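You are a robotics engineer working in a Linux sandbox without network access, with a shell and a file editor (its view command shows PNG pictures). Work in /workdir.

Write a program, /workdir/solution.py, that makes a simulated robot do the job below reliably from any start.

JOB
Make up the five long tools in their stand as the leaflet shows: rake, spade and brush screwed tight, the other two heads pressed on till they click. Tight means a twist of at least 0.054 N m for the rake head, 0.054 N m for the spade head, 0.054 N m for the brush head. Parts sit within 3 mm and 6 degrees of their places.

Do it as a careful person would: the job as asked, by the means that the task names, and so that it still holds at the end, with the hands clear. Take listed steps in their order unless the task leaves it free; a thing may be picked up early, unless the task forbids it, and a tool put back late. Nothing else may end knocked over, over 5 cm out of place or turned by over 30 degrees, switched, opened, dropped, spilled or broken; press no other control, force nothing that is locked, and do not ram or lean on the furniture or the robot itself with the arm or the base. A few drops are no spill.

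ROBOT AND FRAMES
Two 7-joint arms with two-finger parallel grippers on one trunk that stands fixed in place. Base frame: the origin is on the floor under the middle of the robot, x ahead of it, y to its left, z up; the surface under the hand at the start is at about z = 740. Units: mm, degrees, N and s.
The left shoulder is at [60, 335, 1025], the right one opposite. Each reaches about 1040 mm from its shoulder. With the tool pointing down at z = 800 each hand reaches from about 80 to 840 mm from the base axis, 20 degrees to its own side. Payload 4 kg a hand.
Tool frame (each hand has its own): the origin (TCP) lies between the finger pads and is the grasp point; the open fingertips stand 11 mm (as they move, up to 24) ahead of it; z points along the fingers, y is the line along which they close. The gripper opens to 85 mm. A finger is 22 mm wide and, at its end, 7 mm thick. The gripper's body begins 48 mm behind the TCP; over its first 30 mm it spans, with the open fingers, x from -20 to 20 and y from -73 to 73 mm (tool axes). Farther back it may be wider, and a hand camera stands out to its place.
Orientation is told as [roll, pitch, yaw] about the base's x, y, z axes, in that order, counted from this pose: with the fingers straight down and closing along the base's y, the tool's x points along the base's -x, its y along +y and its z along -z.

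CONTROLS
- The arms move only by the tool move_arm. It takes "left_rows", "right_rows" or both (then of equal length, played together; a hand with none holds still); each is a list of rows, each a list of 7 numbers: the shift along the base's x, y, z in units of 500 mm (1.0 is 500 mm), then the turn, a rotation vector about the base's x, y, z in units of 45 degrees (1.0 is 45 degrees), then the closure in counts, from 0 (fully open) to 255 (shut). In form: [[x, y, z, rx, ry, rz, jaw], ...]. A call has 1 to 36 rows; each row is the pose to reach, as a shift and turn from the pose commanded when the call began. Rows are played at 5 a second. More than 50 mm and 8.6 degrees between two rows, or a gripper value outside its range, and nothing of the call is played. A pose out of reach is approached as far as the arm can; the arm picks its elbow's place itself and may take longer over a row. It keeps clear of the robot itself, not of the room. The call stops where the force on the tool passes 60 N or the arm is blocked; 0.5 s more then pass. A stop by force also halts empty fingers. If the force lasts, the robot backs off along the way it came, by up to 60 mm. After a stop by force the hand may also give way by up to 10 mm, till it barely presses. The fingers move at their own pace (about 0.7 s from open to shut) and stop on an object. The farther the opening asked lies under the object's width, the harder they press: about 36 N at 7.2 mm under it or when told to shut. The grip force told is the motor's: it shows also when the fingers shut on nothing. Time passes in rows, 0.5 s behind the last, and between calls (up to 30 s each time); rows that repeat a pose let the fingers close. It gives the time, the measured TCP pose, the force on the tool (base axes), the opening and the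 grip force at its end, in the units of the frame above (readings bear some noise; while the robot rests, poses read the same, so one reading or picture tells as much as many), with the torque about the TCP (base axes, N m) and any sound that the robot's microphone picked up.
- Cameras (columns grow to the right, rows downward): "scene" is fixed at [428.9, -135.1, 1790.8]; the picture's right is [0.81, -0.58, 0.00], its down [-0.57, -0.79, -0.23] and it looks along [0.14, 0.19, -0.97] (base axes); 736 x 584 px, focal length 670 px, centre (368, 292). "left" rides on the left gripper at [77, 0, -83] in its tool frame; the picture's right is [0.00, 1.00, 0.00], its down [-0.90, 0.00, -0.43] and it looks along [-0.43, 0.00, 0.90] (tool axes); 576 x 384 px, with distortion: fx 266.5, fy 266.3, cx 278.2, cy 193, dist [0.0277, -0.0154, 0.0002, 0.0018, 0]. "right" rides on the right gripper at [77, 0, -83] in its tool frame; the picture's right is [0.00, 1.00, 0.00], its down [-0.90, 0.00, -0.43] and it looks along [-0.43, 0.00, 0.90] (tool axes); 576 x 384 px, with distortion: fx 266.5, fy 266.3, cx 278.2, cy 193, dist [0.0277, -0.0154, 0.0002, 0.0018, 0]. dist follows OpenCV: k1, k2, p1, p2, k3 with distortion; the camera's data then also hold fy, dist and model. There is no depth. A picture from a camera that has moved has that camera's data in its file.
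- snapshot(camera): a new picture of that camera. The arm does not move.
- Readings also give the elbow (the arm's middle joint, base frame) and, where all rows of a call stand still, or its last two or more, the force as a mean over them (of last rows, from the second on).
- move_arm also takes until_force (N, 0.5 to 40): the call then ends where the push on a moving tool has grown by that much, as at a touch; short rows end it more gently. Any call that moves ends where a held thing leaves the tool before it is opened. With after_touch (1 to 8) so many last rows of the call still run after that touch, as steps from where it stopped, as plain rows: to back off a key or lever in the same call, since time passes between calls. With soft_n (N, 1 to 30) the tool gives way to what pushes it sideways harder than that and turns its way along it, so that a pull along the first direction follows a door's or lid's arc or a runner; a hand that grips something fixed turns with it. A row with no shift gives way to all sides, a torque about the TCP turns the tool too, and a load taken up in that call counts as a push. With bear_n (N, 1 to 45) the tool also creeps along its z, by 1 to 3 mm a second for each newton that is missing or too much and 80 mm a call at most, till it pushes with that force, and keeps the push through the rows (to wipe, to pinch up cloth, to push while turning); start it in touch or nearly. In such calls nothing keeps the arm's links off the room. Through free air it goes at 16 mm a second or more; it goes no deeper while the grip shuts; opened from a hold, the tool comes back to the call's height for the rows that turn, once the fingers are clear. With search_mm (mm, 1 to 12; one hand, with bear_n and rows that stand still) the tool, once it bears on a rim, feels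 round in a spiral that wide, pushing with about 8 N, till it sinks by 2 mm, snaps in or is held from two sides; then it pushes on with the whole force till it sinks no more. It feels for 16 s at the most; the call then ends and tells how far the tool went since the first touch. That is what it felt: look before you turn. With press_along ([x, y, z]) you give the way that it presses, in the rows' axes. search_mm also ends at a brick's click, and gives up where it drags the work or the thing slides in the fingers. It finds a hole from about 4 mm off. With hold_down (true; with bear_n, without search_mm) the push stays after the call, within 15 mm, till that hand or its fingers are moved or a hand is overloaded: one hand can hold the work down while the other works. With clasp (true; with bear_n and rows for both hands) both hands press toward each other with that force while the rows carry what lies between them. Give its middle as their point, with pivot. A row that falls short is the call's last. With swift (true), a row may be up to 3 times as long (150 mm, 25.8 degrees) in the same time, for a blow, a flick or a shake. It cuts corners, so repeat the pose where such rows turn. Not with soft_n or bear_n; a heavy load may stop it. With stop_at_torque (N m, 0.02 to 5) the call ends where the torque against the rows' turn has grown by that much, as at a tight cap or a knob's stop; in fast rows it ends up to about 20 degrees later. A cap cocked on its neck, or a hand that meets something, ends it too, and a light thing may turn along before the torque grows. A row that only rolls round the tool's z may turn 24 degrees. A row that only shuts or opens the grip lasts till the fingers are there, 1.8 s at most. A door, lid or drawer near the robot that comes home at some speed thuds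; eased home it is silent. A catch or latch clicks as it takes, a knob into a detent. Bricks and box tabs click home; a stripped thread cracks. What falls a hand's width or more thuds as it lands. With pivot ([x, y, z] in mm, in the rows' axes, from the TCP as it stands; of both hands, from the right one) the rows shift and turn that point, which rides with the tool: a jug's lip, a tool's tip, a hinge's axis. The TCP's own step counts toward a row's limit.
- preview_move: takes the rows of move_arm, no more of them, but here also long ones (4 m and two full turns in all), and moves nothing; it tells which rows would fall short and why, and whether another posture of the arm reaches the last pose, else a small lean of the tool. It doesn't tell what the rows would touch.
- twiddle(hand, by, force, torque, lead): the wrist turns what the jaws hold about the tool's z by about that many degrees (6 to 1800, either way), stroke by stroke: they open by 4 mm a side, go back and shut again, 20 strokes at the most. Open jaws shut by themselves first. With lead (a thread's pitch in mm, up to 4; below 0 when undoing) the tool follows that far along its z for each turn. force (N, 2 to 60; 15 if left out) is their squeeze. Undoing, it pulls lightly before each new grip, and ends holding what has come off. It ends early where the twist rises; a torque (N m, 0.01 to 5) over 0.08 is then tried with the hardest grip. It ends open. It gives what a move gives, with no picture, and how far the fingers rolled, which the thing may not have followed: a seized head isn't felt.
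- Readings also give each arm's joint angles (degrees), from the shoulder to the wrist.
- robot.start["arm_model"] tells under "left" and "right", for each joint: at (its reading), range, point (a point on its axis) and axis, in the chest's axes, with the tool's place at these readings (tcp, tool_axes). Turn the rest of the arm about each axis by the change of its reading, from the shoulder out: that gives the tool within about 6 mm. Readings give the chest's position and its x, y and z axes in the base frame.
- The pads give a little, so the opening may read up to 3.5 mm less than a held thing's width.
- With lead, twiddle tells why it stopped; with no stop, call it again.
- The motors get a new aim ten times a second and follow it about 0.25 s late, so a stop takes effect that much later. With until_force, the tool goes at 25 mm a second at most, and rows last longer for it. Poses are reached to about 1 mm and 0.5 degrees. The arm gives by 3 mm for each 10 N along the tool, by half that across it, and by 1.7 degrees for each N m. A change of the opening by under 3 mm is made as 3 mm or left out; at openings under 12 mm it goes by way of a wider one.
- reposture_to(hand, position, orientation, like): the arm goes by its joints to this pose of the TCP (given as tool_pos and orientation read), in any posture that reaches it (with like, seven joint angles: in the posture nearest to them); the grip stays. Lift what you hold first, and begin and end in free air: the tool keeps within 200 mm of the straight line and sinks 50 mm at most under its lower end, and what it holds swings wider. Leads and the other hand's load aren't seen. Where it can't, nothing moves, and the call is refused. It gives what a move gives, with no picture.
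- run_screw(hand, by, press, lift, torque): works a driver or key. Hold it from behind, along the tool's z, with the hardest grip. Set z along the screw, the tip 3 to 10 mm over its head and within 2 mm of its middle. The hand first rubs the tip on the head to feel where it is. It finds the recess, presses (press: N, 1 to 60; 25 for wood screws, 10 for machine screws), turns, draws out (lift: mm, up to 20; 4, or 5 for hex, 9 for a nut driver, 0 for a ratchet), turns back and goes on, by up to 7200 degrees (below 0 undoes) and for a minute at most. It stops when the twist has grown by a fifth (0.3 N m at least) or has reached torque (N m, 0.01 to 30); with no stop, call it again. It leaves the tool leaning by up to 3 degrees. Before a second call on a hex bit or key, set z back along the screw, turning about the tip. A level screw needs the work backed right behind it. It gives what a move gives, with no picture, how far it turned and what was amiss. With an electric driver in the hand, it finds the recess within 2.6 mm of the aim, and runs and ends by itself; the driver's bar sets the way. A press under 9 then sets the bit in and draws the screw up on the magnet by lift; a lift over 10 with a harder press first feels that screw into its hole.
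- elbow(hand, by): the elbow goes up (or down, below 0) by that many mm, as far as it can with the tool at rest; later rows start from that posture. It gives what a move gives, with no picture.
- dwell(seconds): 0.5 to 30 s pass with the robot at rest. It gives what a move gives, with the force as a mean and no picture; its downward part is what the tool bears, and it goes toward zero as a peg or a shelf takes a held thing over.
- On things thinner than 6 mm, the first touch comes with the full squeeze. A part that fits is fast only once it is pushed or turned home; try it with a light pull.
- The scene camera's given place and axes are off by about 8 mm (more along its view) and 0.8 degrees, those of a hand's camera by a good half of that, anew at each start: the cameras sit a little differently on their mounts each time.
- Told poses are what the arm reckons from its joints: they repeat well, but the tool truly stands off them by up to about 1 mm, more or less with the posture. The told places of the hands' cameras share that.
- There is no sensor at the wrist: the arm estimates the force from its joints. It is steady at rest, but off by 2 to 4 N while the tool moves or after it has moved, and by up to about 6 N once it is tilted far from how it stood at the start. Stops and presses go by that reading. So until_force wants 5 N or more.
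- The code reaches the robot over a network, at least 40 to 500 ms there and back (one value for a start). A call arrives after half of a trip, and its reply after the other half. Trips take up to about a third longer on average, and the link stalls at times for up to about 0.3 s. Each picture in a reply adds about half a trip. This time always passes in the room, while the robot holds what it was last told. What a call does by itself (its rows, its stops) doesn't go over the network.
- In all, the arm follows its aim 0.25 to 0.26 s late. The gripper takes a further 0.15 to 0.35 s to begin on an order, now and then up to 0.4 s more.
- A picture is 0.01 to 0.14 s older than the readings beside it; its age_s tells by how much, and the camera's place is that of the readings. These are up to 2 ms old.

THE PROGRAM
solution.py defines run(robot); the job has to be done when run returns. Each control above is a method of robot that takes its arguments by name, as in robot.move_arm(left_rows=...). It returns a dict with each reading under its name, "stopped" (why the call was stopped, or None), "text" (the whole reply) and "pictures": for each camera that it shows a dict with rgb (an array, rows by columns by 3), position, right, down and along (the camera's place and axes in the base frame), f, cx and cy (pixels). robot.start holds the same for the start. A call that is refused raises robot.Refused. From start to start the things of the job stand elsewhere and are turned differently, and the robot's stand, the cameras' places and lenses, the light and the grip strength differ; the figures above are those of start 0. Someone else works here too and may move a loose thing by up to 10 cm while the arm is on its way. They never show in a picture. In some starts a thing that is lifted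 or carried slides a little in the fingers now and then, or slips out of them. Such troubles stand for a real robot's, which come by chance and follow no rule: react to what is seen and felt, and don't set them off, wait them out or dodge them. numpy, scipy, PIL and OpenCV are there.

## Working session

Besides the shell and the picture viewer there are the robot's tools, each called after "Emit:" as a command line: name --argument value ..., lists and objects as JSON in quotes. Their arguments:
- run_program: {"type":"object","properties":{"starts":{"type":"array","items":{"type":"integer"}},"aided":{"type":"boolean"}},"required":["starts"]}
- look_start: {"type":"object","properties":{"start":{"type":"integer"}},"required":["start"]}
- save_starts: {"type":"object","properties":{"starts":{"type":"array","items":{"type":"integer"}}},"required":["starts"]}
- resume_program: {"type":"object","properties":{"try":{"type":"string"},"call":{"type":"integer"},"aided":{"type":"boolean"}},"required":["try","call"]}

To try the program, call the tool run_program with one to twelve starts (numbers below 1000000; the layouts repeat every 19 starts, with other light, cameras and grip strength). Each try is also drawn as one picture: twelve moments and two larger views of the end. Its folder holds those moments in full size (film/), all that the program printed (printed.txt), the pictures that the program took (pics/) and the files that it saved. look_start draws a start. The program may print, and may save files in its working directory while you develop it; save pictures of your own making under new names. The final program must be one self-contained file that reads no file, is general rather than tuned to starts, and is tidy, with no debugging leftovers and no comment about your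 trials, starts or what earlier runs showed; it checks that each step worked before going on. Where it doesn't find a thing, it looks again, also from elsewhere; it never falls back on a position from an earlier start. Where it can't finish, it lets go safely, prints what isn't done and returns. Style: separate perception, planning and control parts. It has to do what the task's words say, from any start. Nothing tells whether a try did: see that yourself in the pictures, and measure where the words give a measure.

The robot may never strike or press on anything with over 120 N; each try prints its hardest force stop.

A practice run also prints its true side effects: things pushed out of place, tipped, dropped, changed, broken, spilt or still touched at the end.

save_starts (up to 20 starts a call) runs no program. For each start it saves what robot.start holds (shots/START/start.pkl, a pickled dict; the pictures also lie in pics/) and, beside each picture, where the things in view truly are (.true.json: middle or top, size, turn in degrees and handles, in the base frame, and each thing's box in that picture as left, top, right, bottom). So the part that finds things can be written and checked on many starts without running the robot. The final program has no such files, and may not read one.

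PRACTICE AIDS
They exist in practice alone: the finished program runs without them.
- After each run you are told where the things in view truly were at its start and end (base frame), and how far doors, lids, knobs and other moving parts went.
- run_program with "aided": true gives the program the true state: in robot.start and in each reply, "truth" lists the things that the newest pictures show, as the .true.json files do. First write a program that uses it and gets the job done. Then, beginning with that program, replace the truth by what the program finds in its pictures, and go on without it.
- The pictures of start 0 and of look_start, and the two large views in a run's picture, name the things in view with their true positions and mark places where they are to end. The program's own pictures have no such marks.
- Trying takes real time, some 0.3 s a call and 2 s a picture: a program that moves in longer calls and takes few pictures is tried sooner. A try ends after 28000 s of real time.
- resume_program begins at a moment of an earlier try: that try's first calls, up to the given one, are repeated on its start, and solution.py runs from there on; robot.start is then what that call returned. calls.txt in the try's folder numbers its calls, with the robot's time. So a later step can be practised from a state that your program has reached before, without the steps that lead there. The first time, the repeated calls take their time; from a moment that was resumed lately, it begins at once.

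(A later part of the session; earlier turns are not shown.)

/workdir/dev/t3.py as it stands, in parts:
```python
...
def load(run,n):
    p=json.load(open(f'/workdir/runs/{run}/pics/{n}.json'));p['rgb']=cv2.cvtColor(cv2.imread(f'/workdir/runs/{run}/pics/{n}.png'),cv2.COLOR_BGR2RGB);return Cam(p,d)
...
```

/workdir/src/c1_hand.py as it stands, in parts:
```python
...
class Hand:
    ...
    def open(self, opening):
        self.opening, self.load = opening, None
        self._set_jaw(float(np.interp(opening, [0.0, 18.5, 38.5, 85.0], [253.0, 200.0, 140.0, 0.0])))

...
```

```bash
cd /workdir; cat dev/cam.py dev/t2.py dev/mont.py; cat dev/lib1.py; cat solution.py | tail -80; cat dev/tab.py; ls shots/0 shots/0/pics
```

```text
import numpy as np, cv2, pickle
from scipy.spatial.transform import Rotation as Rot
from scipy.optimize import least_squares
R0=np.diag([-1.,1,-1])
def R_of(rpy): return Rot.from_euler('xyz', rpy, degrees=True).as_matrix() @ R0
class Cam:
    def __init__(s,p,d=np.zeros(6)):
        s.p=p; s.rgb=p['rgb']
        R=np.array([p['right'],p['down'],p['along']]).T
        u,_,vt=np.linalg.svd(R);R=u@vt
        s.o=np.array(p['position'])+R@d[:3]; s.R=R@Rot.from_rotvec(np.radians(d[3:6])).as_matrix()
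        s.fx=p['f'];s.fy=p.get('fy',p['f']);s.cx=p['cx'];s.cy=p['cy'];s.k=np.array(p.get('dist',np.zeros(5)))
        if len(d)>6: s.cx+=d[6];s.cy+=d[7];s.fx*=1+d[8]/100;s.fy*=1+d[8]/100
    def proj(s,P):
        q=(np.asarray(P,float)-s.o)@s.R; x=q[...,0]/q[...,2];y=q[...,1]/q[...,2]
        r2=x*x+y*y;k=s.k;g=1+k[0]*r2+k[1]*r2*r2+k[4]*r2**3
        return np.stack([s.fx*(x*g+2*k[2]*x*y+k[3]*(r2+2*x*x))+s.cx,s.fy*(y*g+k[2]*(r2+2*y*y)+2*k[3]*x*y)+s.cy],-1)
    def ray(s,uv):
        K=np.array([[s.fx,0,s.cx],[0,s.fy,s.cy],[0,0,1]])
        n=cv2.undistortPoints(np.array(uv,float).reshape(-1,1,2),K,s.k).reshape(-1,2)
        return (np.c_[n,np.ones(len(n))]@s.R.T).reshape(np.shape(uv)[:-1]+(3,))
    def hit(s,uv,z):
        r=s.ray(uv);return s.o+r*((z-s.o[2])/r[...,2])[...,None]
    def patch(s,c,ex,ey,w,h,res):
        a=(np.arange(int(w/res)+1)*res-w/2);b=(np.arange(int(h/res)+1)*res-h/2)
        P=np.array(c,float)+a[None,:,None]*np.array(ex)+b[:,None,None]*np.array(ey)
        uv=s.proj(P).astype(np.float32)
        return cv2.remap(s.rgb,uv[...,0],uv[...,1],cv2.INTER_CUBIC)
def wr(name,im): cv2.imwrite(name,cv2.cvtColor(im,cv2.COLOR_RGB2BGR))
import sys;sys.path.insert(0,'/workdir/dev')
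from cam import *
from scipy import ndimage as ni
LOG=pickle.load(open('/workdir/runs/005_start0/log.pkl','rb'))
print(LOG[1][2].keys())
views=[r['pictures'][c] for t,c,r in LOG if t=='cal']
def frame(x):
    a=np.radians(x[2]);return np.array([x[0],x[1],x[3]]),np.array([np.cos(a),np.sin(a),0]),np.array([-np.sin(a),np.cos(a),0])
# features by contour in the rectified patch
def feats(C,x):
    c,ex,ey=frame(x);res=.25;out=[]
    for k in range(5):
        for kind,yy in (('h',8),('d',-20)):
            ctr=c+ex*(k-2)*55+ey*yy
            uv=C.proj(ctr)
            if not(15<uv[0]<560 and 15<uv[1]<370):continue
            im=C.patch(ctr,ex,ey,27,27,res).astype(float)
            n=im.shape[0]
            ring=np.r_[im[0],im[-1],im[:,0],im[:,-1]]
            if np.percentile(ring.sum(1),3)<0.5*np.median(ring.sum(1)):continue
            bg=np.median(ring,0);fg=np.median(im[n//2-10:n//2+10,n//2-10:n//2+10].reshape(-1,3),0)
            d=fg-bg;t=((im-bg)@d)/(d@d)
            m=t>.5;lab,_=ni.label(m);l=lab[n//2,n//2]
            if l==0:continue
            m=ni.binary_fill_holes(lab==l);cy,cx=ni.center_of_mass(m);A=m.sum()*res*res
            if not (180<A<320):continue
            out.append((k,kind,C.proj(ctr+ex*(cx*res-13.5)+ey*(cy*res-13.5)),A))
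    return out
x=np.array([697,-33,-96,782.]);d=np.zeros(6);g=np.array([55,-20,0.])
for it in range(3):
    F=[feats(Cam(v,d),x) for v in views]
    def res(z):
        c,ex,ey=frame(z[:4]);r=[]
        for v,f in zip(views,F):
            C=Cam(v,z[7:])
            for k,kind,uv,A in f:
                r+=list(C.proj(c+ex*(k-2)*z[4]+ey*(8 if kind=='h' else z[5])+[0,0,0 if kind=='h' else z[6]])-uv)
        return np.array(r)
    s=least_squares(res,np.r_[x,g,d],loss='soft_l1',f_scale=.3);x=s.x[:4];g=s.x[4:7];d=s.x[7:]
    print(s.x.round(2),np.std(s.fun),[len(f) for f in F])
i=0
for f in F:
    r=s.fun[i:i+2*len(f)].reshape(-1,2);i+=2*len(f);print(r.mean(0).round(2),r.std(0).round(2))
print('hole',np.sqrt(np.median([A for f in F for k,kind,uv,A in f if kind=='h'])),'dot',2*np.sqrt(np.median([A for f in F for k,kind,uv,A in f if kind=='d'])/np.pi))
np.save('/workdir/dev/d0r.npy',d)
s2=least_squares(res,np.r_[s.x,0,0,0],loss='soft_l1',f_scale=.3);print(s2.x.round(2),np.std(s2.fun))
import sys,cv2,numpy as np
# usage: mont.py out cols scale files...
out=sys.argv[1];cols=int(sys.argv[2]);sc=float(sys.argv[3]);fs=sys.argv[4:]
ims=[]
for f in fs:
    im=cv2.imread(f)
    im=cv2.resize(im,None,fx=sc,fy=sc,interpolation=cv2.INTER_CUBIC if sc>1 else cv2.INTER_AREA)
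    cv2.putText(im,f.split('/')[-1][:-4],(5,18),0,0.55,(255,0,255),2)
    ims.append(im)
H=max(i.shape[0] for i in ims);W=max(i.shape[1] for i in ims)
rows=(len(ims)+cols-1)//cols
M=np.zeros((rows*H,cols*W,3),np.uint8)
for k,i in enumerate(ims): M[k//cols*H:k//cols*H+i.shape[0],k%cols*W:k%cols*W+i.shape[1]]=i
cv2.imwrite(out,M)
import numpy as np, cv2, pickle
from scipy.spatial.transform import Rotation as Rot
R0 = np.diag([-1.0, 1.0, -1.0])
def R_of(rpy): return Rot.from_euler('xyz', rpy, degrees=True).as_matrix() @ R0
def rpy_of(R): return Rot.from_matrix(R @ R0).as_euler('xyz', degrees=True)
def rot(ax,deg): return Rot.from_rotvec(np.radians(deg)*np.array(ax,float)/np.linalg.norm(ax)).as_matrix()
Z=np.array([0,0,1.])
def jaw_of(w): return float(np.interp(w,[0,17.9,38,85],[253,200,140,0]))
def brief(r,side):
    extra=[l for l in r['text'].split('\n') if not l.startswith(('time_s','left_','right_','chest','left joints','right joints','hardest','stops so'))]
    return '%s p=%s o=%s F=%s T=%s w=%s g=%s q=%s %s'%(r['time_s'],r[side+'_tool_pos'],r[side+'_orientation'],r[side+'_wrist_force'],r[side+'_torque'],r[side+'_gripper_width'],r[side+'_grasp_force'],np.round(r[side+'_joint angles']).astype(int).tolist(),extra or '')
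class Arm:
    def __init__(s, robot, side):
        s.robot=robot; s.side=side; s.jaw=0; s.sync(robot.start); s.verbose=True
    def sync(s,r):
        s.r=r; s.p=np.array(r[s.side+'_tool_pos'],float); s.R=R_of(r[s.side+'_orientation'])
    def meas(s): return np.array(s.r[s.side+'_tool_pos'],float),R_of(s.r[s.side+'_orientation'])
    def rows(s,p,R,jaw,step=40,astep=8):
        d=np.array(p,float)-s.p; rv=Rot.from_matrix(R@s.R.T).as_rotvec(degrees=True)
        n=max(1,int(np.ceil(max(np.linalg.norm(d)/step,np.linalg.norm(rv)/astep))))
        return [list(d*k/n/500)+list(rv*k/n/45)+[jaw] for k in range(1,n+1)]
    def move(s,p=None,R=None,jaw=None,step=40,astep=8,hold=0,tag='',**kw):
        p=s.p if p is None else np.array(p,float); R=s.R if R is None else R
        if jaw is not None: s.jaw=jaw
        rows=s.rows(p,R,s.jaw,step,astep); rows+= [rows[-1]]*hold
        r=s.robot.move_arm(**{s.side+'_rows':rows},**kw)
        s.r=r
        if s.verbose: print(tag,np.round(p,1),brief(r,s.side))
        if r['stopped'] or kw or np.linalg.norm(s.meas()[0]-p)>5: s.sync(r)
        else: s.p=p; s.R=R
        return r
    def fine(s,p,R,n=2):
        for i in range(n):
            pm,Rm=s.meas()
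            s.move(s.p+p-pm,R@Rm.T@s.R,hold=1,tag=' fine')
    def repost(s,p,R,like=None):
        kw={} if like is None else {'like':list(map(float,like))}
        r=s.robot.reposture_to(hand=s.side,position=list(map(float,p)),orientation=list(map(float,rpy_of(R))),**kw)
        s.sync(r); print('repost',brief(r,s.side)); return r
    def call(s,name,**kw):
        r=getattr(s.robot,name)(hand=s.side,**kw); s.sync(r); print(name,brief(r,s.side)); return r
def things(r,name): return [t for t in r['truth'] if t['name'].startswith(name)]
def show(robot,cam,*names):
    r=robot.snapshot(camera=cam)
    for n in names:
        for t in things(r,n): print('    truth',t['name'],t['centre'],t['yaw'],t['tilt'],t['foot_top_z'])
    return r
def dirv(deg): return np.array([np.cos(np.radians(deg)),np.sin(np.radians(deg)),0])
import numpy as np, cv2, pickle
from scipy.spatial.transform import Rotation as Rot
R0 = np.diag([-1.0, 1.0, -1.0])
def R_of(rpy): return Rot.from_euler('xyz', rpy, degrees=True).as_matrix() @ R0
def rpy_of(R): return Rot.from_matrix(R @ R0).as_euler('xyz', degrees=True)
def rot(ax,deg): return Rot.from_rotvec(np.radians(deg)*np.array(ax,float)/np.linalg.norm(ax)).as_matrix()
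Z=np.array([0,0,1.])
def jaw_of(w): return float(np.interp(w,[0,17.9,38,85],[253,200,140,0]))
def brief(r,side):
    extra=[l for l in r['text'].split('\n') if not l.startswith(('time_s','left_','right_','chest','left joints','right joints','hardest','stops so'))]
    return '%s p=%s o=%s F=%s T=%s w=%s g=%s q=%s %s'%(r['time_s'],r[side+'_tool_pos'],r[side+'_orientation'],r[side+'_wrist_force'],r[side+'_torque'],r[side+'_gripper_width'],r[side+'_grasp_force'],np.round(r[side+'_joint angles']).astype(int).tolist(),extra or '')
class Arm:
    def __init__(s, robot, side):
        s.robot=robot; s.side=side; s.jaw=0; s.sync(robot.start); s.verbose=True
    def sync(s,r):
        s.r=r; s.p=np.array(r[s.side+'_tool_pos'],float); s.R=R_of(r[s.side+'_orientation'])
    def meas(s): return np.array(s.r[s.side+'_tool_pos'],float),R_of(s.r[s.side+'_orientation'])
    def rows(s,p,R,jaw,step=40,astep=8):
        d=np.array(p,float)-s.p; rv=Rot.from_matrix(R@s.R.T).as_rotvec(degrees=True)
        n=max(1,int(np.ceil(max(np.linalg.norm(d)/step,np.linalg.norm(rv)/astep))))
        return [list(d*k/n/500)+list(rv*k/n/45)+[jaw] for k in range(1,n+1)]
    def move(s,p=None,R=None,jaw=None,step=40,astep=8,hold=0,tag='',**kw):
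        p=s.p if p is None else np.array(p,float); R=s.R if R is None else R
        if jaw is not None: s.jaw=jaw
        rows=s.rows(p,R,s.jaw,step,astep); rows+= [rows[-1]]*hold
        r=s.robot.move_arm(**{s.side+'_rows':rows},**kw)
        s.r=r
        if s.verbose: print(tag,np.round(p,1),brief(r,s.side))
        if r['stopped'] or kw or np.linalg.norm(s.meas()[0]-p)>5: s.sync(r)
        else: s.p=p; s.R=R
        return r
    def fine(s,p,R,n=2):
        for i in range(n):
            pm,Rm=s.meas()
            s.move(s.p+p-pm,R@Rm.T@s.R,hold=1,tag=' fine')
    def repost(s,p,R,like=None):
        kw={} if like is None else {'like':list(map(float,like))}
        r=s.robot.reposture_to(hand=s.side,position=list(map(float,p)),orientation=list(map(float,rpy_of(R))),**kw)
        s.sync(r); print('repost',brief(r,s.side)); return r
    def call(s,name,**kw):
        r=getattr(s.robot,name)(hand=s.side,**kw); s.sync(r); print(name,brief(r,s.side)); return r
def things(r,name): return [t for t in r['truth'] if t['name'].startswith(name)]
def show(robot,cam,*names):
    r=robot.snapshot(camera=cam)
    for n in names:
        for t in things(r,n): print('    truth',t['name'],t['centre'],t['yaw'],t['tilt'],t['foot_top_z'])
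    return r
def dirv(deg): return np.array([np.cos(np.radians(deg)),np.sin(np.radians(deg)),0])
def run(robot):
    A=Arm(robot,'right'); A.jaw=255; A.verbose=False
    p0=A.p.copy(); R=A.R.copy(); p0[0]+=1.5
    def tr():
        t=robot.snapshot(camera='right'); return [(x['centre'],x['tilt']) for x in t['truth'] if x['name'].startswith(('tamper','blue'))]
    for dx,dy in [(d,-.5) for d in (-4,-3,-2,-1,0,1,2,3,4)]+[(0,d) for d in (-3.5,-2.5,-1.5,.5,1.5,2.5)]:
        A.move(p0+[dx,dy,10],R); A.move(p0+[dx,dy,-4],R,step=7); a=A.meas()[0]
        r=A.move(A.p+[0,0,-14],step=1.5,until_force=6); b=A.meas()[0]
        r=A.move(hold=7,bear_n=8,press_along=[0,0,-1]); c=A.meas()[0]
        print(dx,dy,'hover',(a-p0).round(1),'touch',(b-p0).round(1),'bear',(c-p0).round(1),r['right_wrist_force'],r.get('heard'))
        if c[2]<p0[2]-15: print(tr())
        A.move(c+[0,0,12],step=4)
    for dx in (-3.5,3.5):
        A.move(p0+[dx,0,10],R); A.move(p0+[dx,0,-4],R,step=7); a=A.meas()[0]
        r=A.move(A.p+[0,0,-14],step=1.5,until_force=6); b=A.meas()[0]
        r=A.move(hold=2,bear_n=10,search_mm=5,press_along=[0,0,-1]); c=A.meas()[0]
        print(dx,'search hover',(a-p0).round(1),'touch',(b-p0).round(1),'bear',(c-p0).round(1),brief(r,'right'),tr())
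        A.move(c+[0,0,12],step=4)
import json,glob
for s in range(19):
    t=json.load(open(f'shots/{s}/pics/000_scene.true.json'))
    print('---',s)
    for x in t['things']:
        print('  %-20s'%x['name'],x['centre'],x['size'],x['yaw'],x['tilt'],x['foot_top_z'],[k for k in x if k not in('name','centre','size','yaw','tilt','foot_top_z','box')] or '')
shots/0:
pics
start.pkl

shots/0/pics:
000_left.json
000_left.png
000_left.true.json
000_right.json
000_right.png
000_right.true.json
000_scene.json
000_scene.png
000_scene.true.json
```

View /workdir/dev/o0.png

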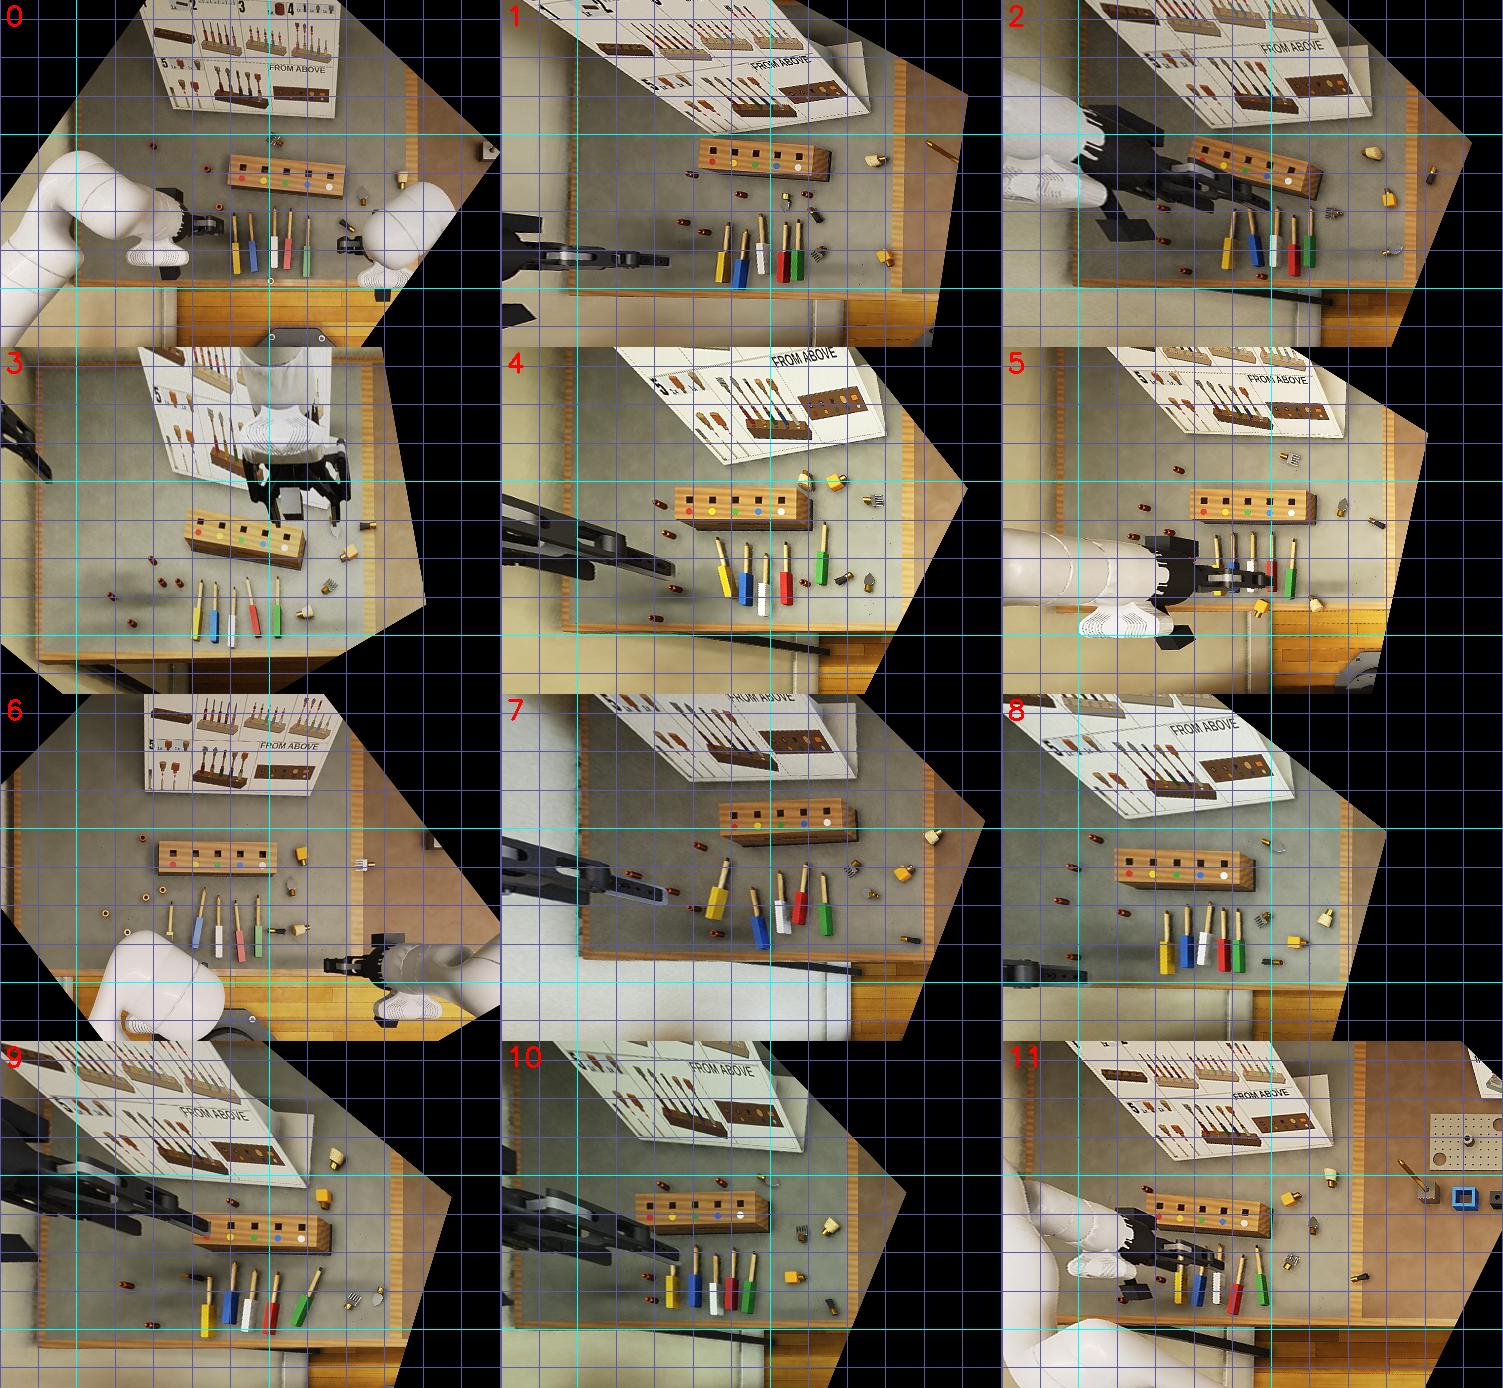

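View /workdir/dev/o1.png

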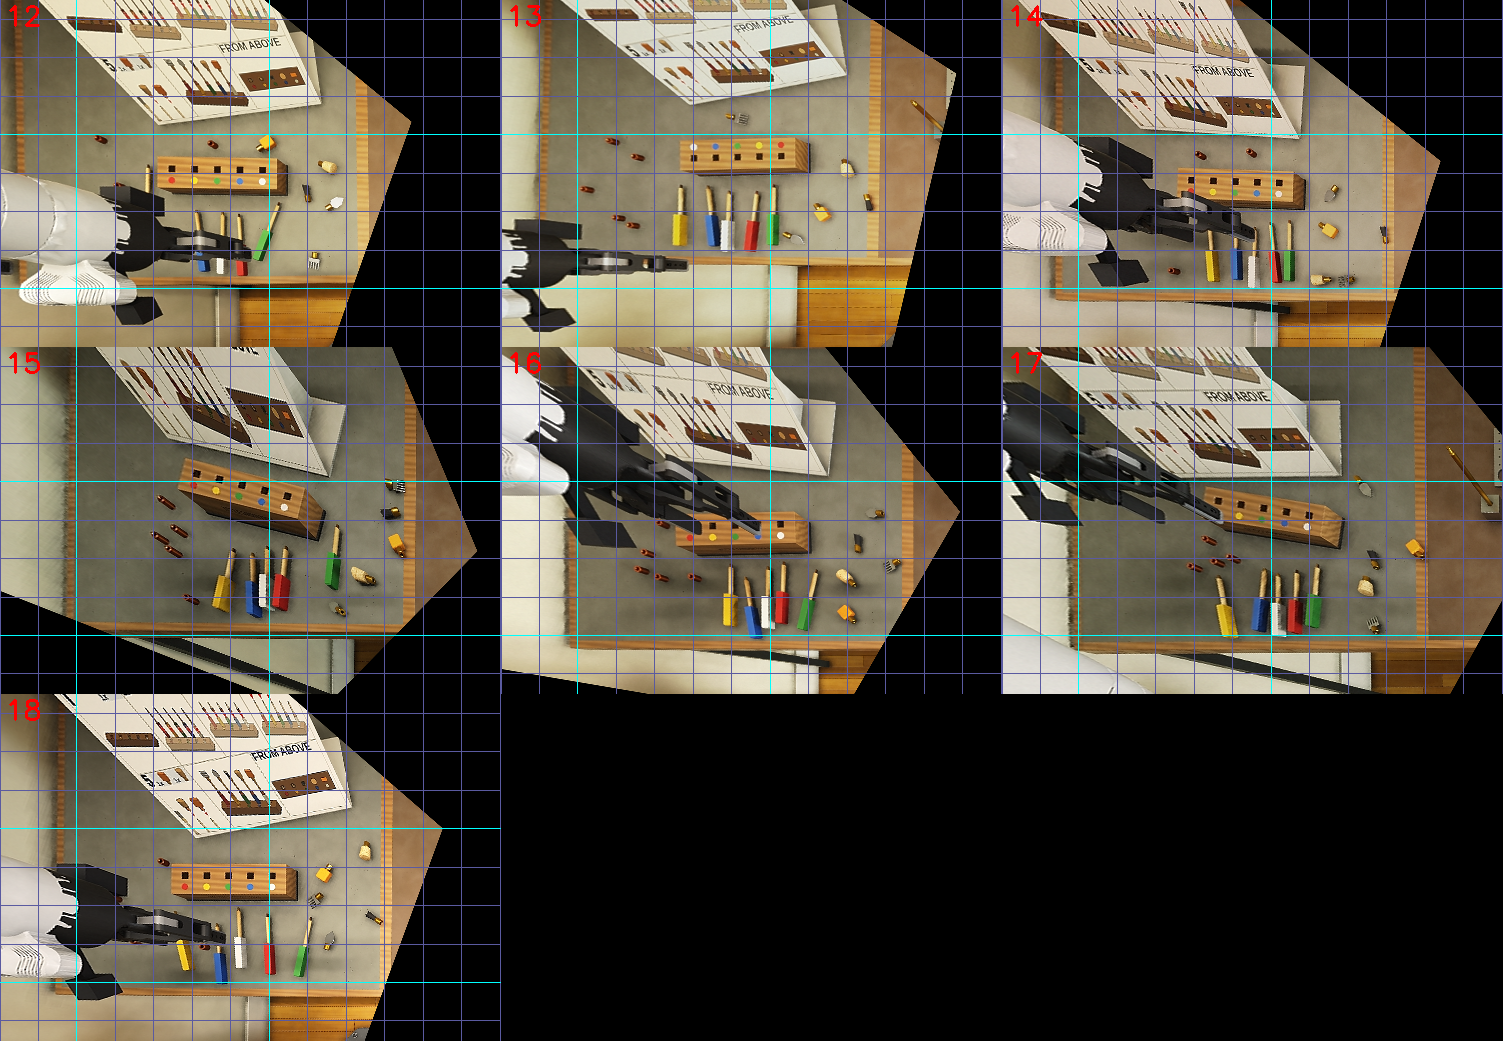

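```bash
cd /workdir/runs; for r in 01*_start0; do echo "== $r: $(wc -l < $r/calls.txt) calls"; head -c 600 $r/printed.txt | cut -c1-200; done
```

```text
== 010_start0: 280 calls
repost 328.6 p=[480.2, 249.9, 1049.9] o=[0.0, -0.1, -180.0] F=[1.5, -0.4, 0.7] T=[0.13, 0.18, 0.1] w=85.1 g=0.0 q=[15, 17, 6, 86, -2, 78, -9] 
 [ 540. -100.  930.] 330.3 p=[539.9, -100.5, 929.7] o=[4.0, 87.0, -155.9] F=[0.6, 1.6, -0.6] T=[0.13, 0.02, -0.09] w=30.8 g=0.1 q=[16, 65, -22, 145, 173, 118, -163] 
repost 342.7 p=[500.3, -299.8, 999.9] o=[0.1, -0.3, -89.8] F=[-0.7, 2.7, 1.1] T=[-0.35, -0.17, 0.04] w=30.8 g=0.1 q=[-29, 29, -51, 89, 23, 74, 65] 
 [ 618.   41. 1030.] 346.0 p=[618.3, 41.3, 1029.8] o=[0.3, 0.3, -78.8] F=[0.4, -2.0, 1.1] T=[0.23, 0.06, 0.18] w=36.3 g=0.0 q=[34, 49, 25, 35, 
== 011_start0: 289 calls
 [617.7  40.8 954.5] 434.6 p=[617.8, 41.2, 954.6] o=[-0.3, 0.2, -79.0] F=[0.8, -1.2, 1.4] T=[0.36, -0.07, 0.18] w=2.1 g=29.9 q=[50, 63, 80, 49, -63, 101, -102] 
 [617.7  40.8 954.5] 441.3 p=[618.1, 41.1, 954.3] o=[-0.2, 0.3, 101.1] F=[0.1, -1.4, 0.3] T=[0.13, 0.01, 0.15] w=2.1 g=29.7 q=[47, 55, 58, 50, -44, 91, 73] 
    truth spade head [618.0, 42.0, 927.0] -79.0 0 [901.0, 953.0]
 [618.1  41.1 954.3] 443.1 p=[618.1, 41.0, 954.3] o=[-0.6, 0.0, 100.7] F=[0.4, -1.3, 1.3] T=[0.28, 0.0, 0.15] w=36.8 g=0.1 q=[47, 55, 58, 51, -44, 91, 73] 
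 [618.1  41.1 954.3] 445.5 p=[618.2, 41.2, 954.7] o=[-0.4, 0.
== 012_start0: 340 calls
[{'name': 'yellow tool handle', 'centre': [617.0, 41.0, 830.0], 'size': [16.0, 16.0, 160.0], 'yaw': -97.0, 'tilt': 0, 'foot_top_z': [750.0, 910.0]}, {'name': 'spade head', 'centre': [617.0, 41.0, 927.
 [617.6  40.7 954.7] 459.6 p=[617.4, 40.4, 954.7] o=[-0.1, -0.1, 101.3] F=[0.7, -0.9, 0.7] T=[0.17, 0.08, 0.12] w=2.1 g=29.6 q=[48, 57, 63, 50, -49, 94, 74] 
    truth spade head [617.0, 41.0, 927.0] 101.0 0 [901.0, 953.0]
    truth yellow tool handle [617.0, 41.0, 830.0] -98.0 0 [750.0, 910.0]
    truth tool s
== 013_start0: 368 calls
 [617.4  40.8 954.5] 505.9 p=[617.4, 40.8, 954.6] o=[0.0, -0.1, 5.4] F=[0.3, -1.5, 0.2] T=[0.32, -0.08, 0.12] w=36.8 g=0.0 q=[44, 53, 48, 50, -36, 89, 165] 
 [617.4  40.8 954.5] 508.3 p=[617.6, 41.1, 954.8] o=[-0.1, -0.3, 95.3] F=[0.1, -1.2, 1.1] T=[0.24, -0.03, 0.12] w=36.8 g=0.0 q=[48, 57, 64, 50, -49, 94, 80] 
 [617.4  40.8 954.5] 510.7 p=[617.5, 40.9, 954.7] o=[0.0, -0.1, -174.7] F=[1.3, -0.5, -0.9] T=[0.16, 0.14, 0.17] w=36.8 g=0.1 q=[50, 61, 77, 50, -60, 99, -7] 
 [617.5  40.6 954. ] 512.4 p=[617.6, 40.9, 954.7] o=[0.0, -0.1, -174.7] F=[1.1, -0.7, -1.0] T=[0.22, 0.14, 0.23] w=2.1 g=29.4 
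== 014_start0: 398 calls
 [617.5  40.7 954. ] 555.8 p=[617.5, 40.6, 954.0] o=[-0.1, 0.0, 93.3] F=[0.1, -0.5, 0.3] T=[0.11, 0.04, 0.12] w=36.8 g=0.0 q=[49, 59, 70, 50, -54, 96, 84] 
       [('tool s', [604.0, -13.0, 761.0], -95.0), ('yellow', [617.0, 41.0, 830.0], -98.0), ('spade ', [617.0, 41.0, 926.0], 98.0)]
 [617.5  40.7 954. ] 557.7 p=[617.5, 40.8, 953.9] o=[-0.1, 0.0, 94.1] F=[0.7, -0.9, 0.3] T=[0.18, 0.0, 0.63] w=2.3 g=29.7 q=[49, 59, 70, 50, -54, 96, 83] 
       [('tool s', [604.0, -13.0, 761.0], -95.0), ('yellow', [617.0, 41.0, 830.0], -101.0), ('spade ', [617.0, 41.0, 926.0], 95.0)]
 [617.5  40.7 954. ] 560.1
== 015_start0: 490 calls
 [ 617.5   40.5 1033.8] 590.2 p=[617.6, 40.8, 1034.3] o=[-0.1, -0.1, 69.3] F=[0.3, -1.1, 2.3] T=[0.2, 0.07, 0.12] w=36.8 g=0.0 q=[43, 55, 65, 35, -50, 106, 100] 
 [ 480.  250. 1050.] 593.8 p=[480.1, 249.8, 1050.5] o=[0.1, -0.2, -179.9] F=[1.0, -2.1, 1.4] T=[0.37, 0.11, 0.11] w=36.8 g=0.0 q=[60, 46, 101, 87, -46, 100, 36] 
    truth tamper head [689.0, -328.0, 751.0] 179.0 83 [735.0, 768.0]
 [ 675.8 -327.   766.5] 603.1 p=[676.1, -327.2, 766.6] o=[0.1, -12.1, 180.0] F=[-1.0, 1.3, 0.3] T=[-0.16, -0.23, 0.13] w=14.0 g=36.1 q=[-5, 69, -17, 44, 16, 81, -7] 
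    truth tamper head [692.0, -327.0, 751
== 016_start0: 25 calls
left want [ 10.3  19.3   0.2  82.2  -0.1  78.5 -10.1] got [ 10.9  19.2   0.8  82.4  -0.1  78.4 -10. ] dq max 152.88462201822395 dt 8.5 perr [-0.3 -0.5  0. ] path z 1024.0
     []
right want [ 22.1  27.3   0.1  88.9  -0.   63.7 -22.1] got [ 21.5  27.4  -0.7  88.9   0.1  63.6 -22.1] dq max 164.07530923824552 dt 9.1 perr [ 0.3  0.2 -0.2] path z 950.0
     []
right want [ 24.4  48.2   0.   81.9  -5.7  61.  -21.2] got [ 24.2  48.2  -0.5  82.   -5.1  60.8 -21.6] dq max 20.798728526217474 dt 1.9 perr [-0.2  0.4 -0.7] path z 800.0
     []
right want [ 24.4  40.5   0.1  76.3  -5.2  74.2 -22.5] got [ 24
== 017_start0: 42 calls
left True want [  6.3  29.2 -25.5  73.5  13.3  81.1 104.5] got [  6.1  29.3 -25.9  73.5  13.5  81.  104.3] 2.8 perr [ 0.5 -0.2 -0.5]
left True want [  7.7  25.8 -17.   76.2   8.8  80.6  66.2] got [  8.3  25.7 -15.8  75.9   8.2  80.8  66.6] 5.6 perr [0.1 0.2 0.5]
left True want [ 9.1 22.4 -8.4 79.1  4.4 79.8 28. ] got [ 8.8 22.4 -8.6 79.1  4.3 79.6 28.3] 8.4 perr [0.2 0.1 0.4]
left True want [ 10.3  19.3   0.2  82.2  -0.1  78.5 -10.1] got [ 10.7  19.2   0.7  82.2  -0.2  78.5 -10.1] 11.3 perr [ 0.  -0.1  0.4]
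right True want [-12.4  30.4 -44.8  83.4  20.2  77.8 102.4] got [-12.5  30.2 -44.7  83.
== 018_start0: 500 calls
-4 -0.5 hover [-3.4  0.  -4.2] touch [-2.7  1.3 -7.8] bear [-2.5  0.4 -8.4] [-0.7, -0.4, 7.6] None
-3 -0.5 hover [-2.  -0.6 -3.7] touch [-2.8 -0.5 -7.7] bear [-1.6 -0.2 -7.9] [2.0, 1.2, 8.0] None
-2 -0.5 hover [-2.1 -0.2 -4.4] touch [-1.7  0.  -8. ] bear [-1.6  0.4 -8.3] [1.5, 1.6, 8.4] None
-1 -0.5 hover [-1.3 -0.3 -3.9] touch [  0.4   0.  -10.2] bear [  0.3   0.  -12.3] [0.7, 1.1, 7.2] None
0 -0.5 hover [-0.8 -1.  -8.2] touch [ -0.1  -0.1 -12.1] bear [  0.   -0.9 -12.2] [2.5, 1.5, 7.1] None
1 -0.5 hover [-0.1  0.  -8.3] touch [  0.5   0.  -12.2] bear [  1.   -0.4 -12.5] [1.1, 1.8, 7.2] None
```

```bash
cd /workdir/runs; df -h /workdir | tail -1; du -sh .; ls 015_start0 015_start0/pics | head -40; tail -5 015_start0/calls.txt | cut -c1-200; cat 015_start0/pics/$(ls 015_start0/pics | grep json | tail -1) | head -50; python - <<'E'
import pickle
s=pickle.load(open('/workdir/shots/0/start.pkl','rb'))
print(s.keys()); print(s['arm_model']['left']); 
import json
print(json.load(open('/workdir/shots/0/pics/000_scene.true.json')))
E
```

```text
/dev/vda        252G  1.7G   80G   2% /
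186M	.
015_start0:
calls.txt
film
film.png
pics
printed.txt
solution.py

015_start0/pics:
463_right.json
463_right.png
465_right.json
465_right.png
467_right.json
467_right.png
474_right.json
474_right.png
476_right.json
476_right.png
478_right.json
478_right.png
480_right.json
480_right.png
482_right.json
482_right.png
484_right.json
484_right.png
486_right.json
486_right.png
488_right.json
488_right.png
490_right.json
490_right.png
498_right.json
498_right.png
500_right.json
500_right.png
502_right.json
502_right.png
508_right.json
486 721.1 s snapshot
487 724.5 s move_arm
488 724.7 s snapshot
489 725.8 s move_arm
490 729.6 s move_arm
{"position": [370.0, 8.7, 994.6], "right": [-0.0853, -0.9963, -0.0029], "down": [-0.3605, 0.0336, -0.9321], "along": [0.9288, -0.0784, -0.3621], "f": 266.5, "cx": 278.2, "cy": 193.0, "fy": 266.3, "dist": [0.0277, -0.0154, 0.0002, 0.0018, 0], "model": "radial", "age_s": 0.038}dict_keys(['stopped', 'text', 'time_s', 'left_tool_pos', 'left_orientation', 'left_wrist_force', 'left_torque', 'left_gripper_width', 'left_grasp_force', 'left_joint angles', 'left_elbow', 'right_tool_pos', 'right_orientation', 'right_wrist_force', 'right_torque', 'right_gripper_width', 'right_grasp_force', 'right_joint angles', 'right_elbow', 'chest position', 'chest axes', 'pictures', 'arm_model'])
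{'at': [4.79, 32.91, -34.02, 71.12, 17.91, 81.08, 142.78], 'range': [[-175.0, 175.0], [-126.0, 126.0], [-175.0, 175.0], [2.0, 145.0], [-175.0, 175.0], [-117.0, 117.0], [-175.0, 175.0]], 'point': [[60.0, 330.0, -128.4], [60.5, 335.4, 0.0], [174.9, 332.2, 176.6], [285.4, 317.6, 355.2], [446.0, 188.1, 324.9], [529.2, 124.7, 308.6], [529.2, 124.5, 141.1]], 'axis': [[0.0, 0.0, -1.0], [0.0835, 0.9965, 0.0], [0.5414, -0.0454, 0.8395], [0.5373, 0.7867, -0.304], [0.7871, -0.5972, -0.1545], [0.6045, 0.7966, -0.0002], [0.0003, -0.0005, -1.0]], 'slides': [False, False, False, False, False, False, False], 'tcp': [529.2, 124.4, -0.9], 'tool_axes': [[-1.0, -0.0005, -0.0003], [-0.0005, 1.0, -0.0005], [0.0003, -0.0005, -1.0]]}
{'time_s': 0.0, 'things': [{'name': 'tool stand', 'centre': [697.0, -33.0, 761.0], 'size': [294.0, 80.0, 42.0], 'yaw': -96.0, 'tilt': 0, 'foot_top_z': [740.0, 782.0], 'box': [399, 217, 543, 403]}, {'name': 'red tool handle', 'centre': [540.0, -37.0, 748.0], 'size': [16.0, 16.0, 160.0], 'yaw': -94.0, 'tilt': 90, 'foot_top_z': [740.0, 756.0], 'box': [343, 341, 433, 400]}, {'name': 'ferrule', 'centre': [721.0, 176.0, 747.0], 'size': [16.0, 16.0, 15.0], 'yaw': -27.0, 'tilt': 0, 'foot_top_z': [740.0, 755.0], 'box': [397, 195, 407, 208]}, {'name': 'yellow tool handle', 'centre': [529.0, 101.0, 748.0], 'size': [16.0, 16.0, 160.0], 'yaw': -86.0, 'tilt': 90, 'foot_top_z': [740.0, 756.0], 'box': [291, 271, 372, 338]}, {'name': 'ferrule', 'centre': [782.0, 318.0, 747.0], 'size': [16.0, 16.0, 15.0], 'yaw': -53.0, 'tilt': 0, 'foot_top_z': [740.0, 755.0], 'box': [377, 113, 386, 126]}, {'name': 'green tool handle', 'centre': [520.0, -84.0, 748.0], 'size': [16.0, 16.0, 160.0], 'yaw': -92.0, 'tilt': 90, 'foot_top_z': [740.0, 756.0], 'box': [352, 371, 440, 434]}, {'name': 'ferrule',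 'centre': [431.0, 9.0, 747.0], 'size': [16.0, 16.0, 15.0], 'yaw': -123.0, 'tilt': 0, 'foot_top_z': [740.0, 755.0], 'box': [310, 380, 321, 391]}, {'name': 'blue tool handle', 'centre': [533.0, 58.0, 748.0], 'size': [16.0, 16.0, 160.0], 'yaw': -85.0, 'tilt': 90, 'foot_top_z': [740.0, 756.0], 'box': [309, 290, 390, 359]}, {'name': 'ferrule', 'centre': [622.0, 143.0, 747.0], 'size': [16.0, 16.0, 15.0], 'yaw': -64.0, 'tilt': 0, 'foot_top_z': [740.0, 755.0], 'box': [360, 244, 370, 256]}, {'name': 'white tool handle', 'centre': [545.0, 0.0, 748.0], 'size': [16.0, 16.0, 160.0], 'yaw': -90.0, 'tilt': 90, 'foot_top_z': [740.0, 756.0], 'box': [334, 318, 419, 381]}, {'name': 'ferrule', 'centre': [553.0, 227.0, 747.0], 'size': [16.0, 16.0, 15.0], 'yaw': 42.0, 'tilt': 0, 'foot_top_z': [740.0, 755.0]}, {'name': 'rake head', 'centre': [797.0, -1.0, 745.0], 'size': [28.0, 14.0, 44.0], 'yaw': 146.0, 'tilt': 101, 'foot_top_z': [734.0, 756.0], 'box': [494, 246, 513, 273]}, {'name': 'spade head', 'centre': [652.0, -228.0, 745.0], 'size': [24.0, 14.0, 52.0], 'yaw': 94.0, 'tilt': 99, 'foot_top_z': [734.0, 756.0], 'box': [507, 416, 534, 441]}, {'name': 'brush head', 'centre': [572.0, -188.0, 747.0], 'size': [15.0, 15.0, 40.0], 'yaw': 147.0, 'tilt': 89, 'foot_top_z': [738.0, 756.0], 'box': [460, 421, 471, 450]}, {'name': 'tamper head', 'centre': [689.0, -328.0, 751.0], 'size': [27.0, 27.0, 42.0], 'yaw': 179.0, 'tilt': 83, 'foot_top_z': [735.0, 768.0], 'box': [570, 452, 602, 480]}, {'name': 'wiper head', 'centre': [544.0, -318.0, 748.0], 'size': [28.0, 16.0, 46.0], 'yaw': 98.0, 'tilt': 90, 'foot_top_z': [740.0, 756.0]}]}
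```

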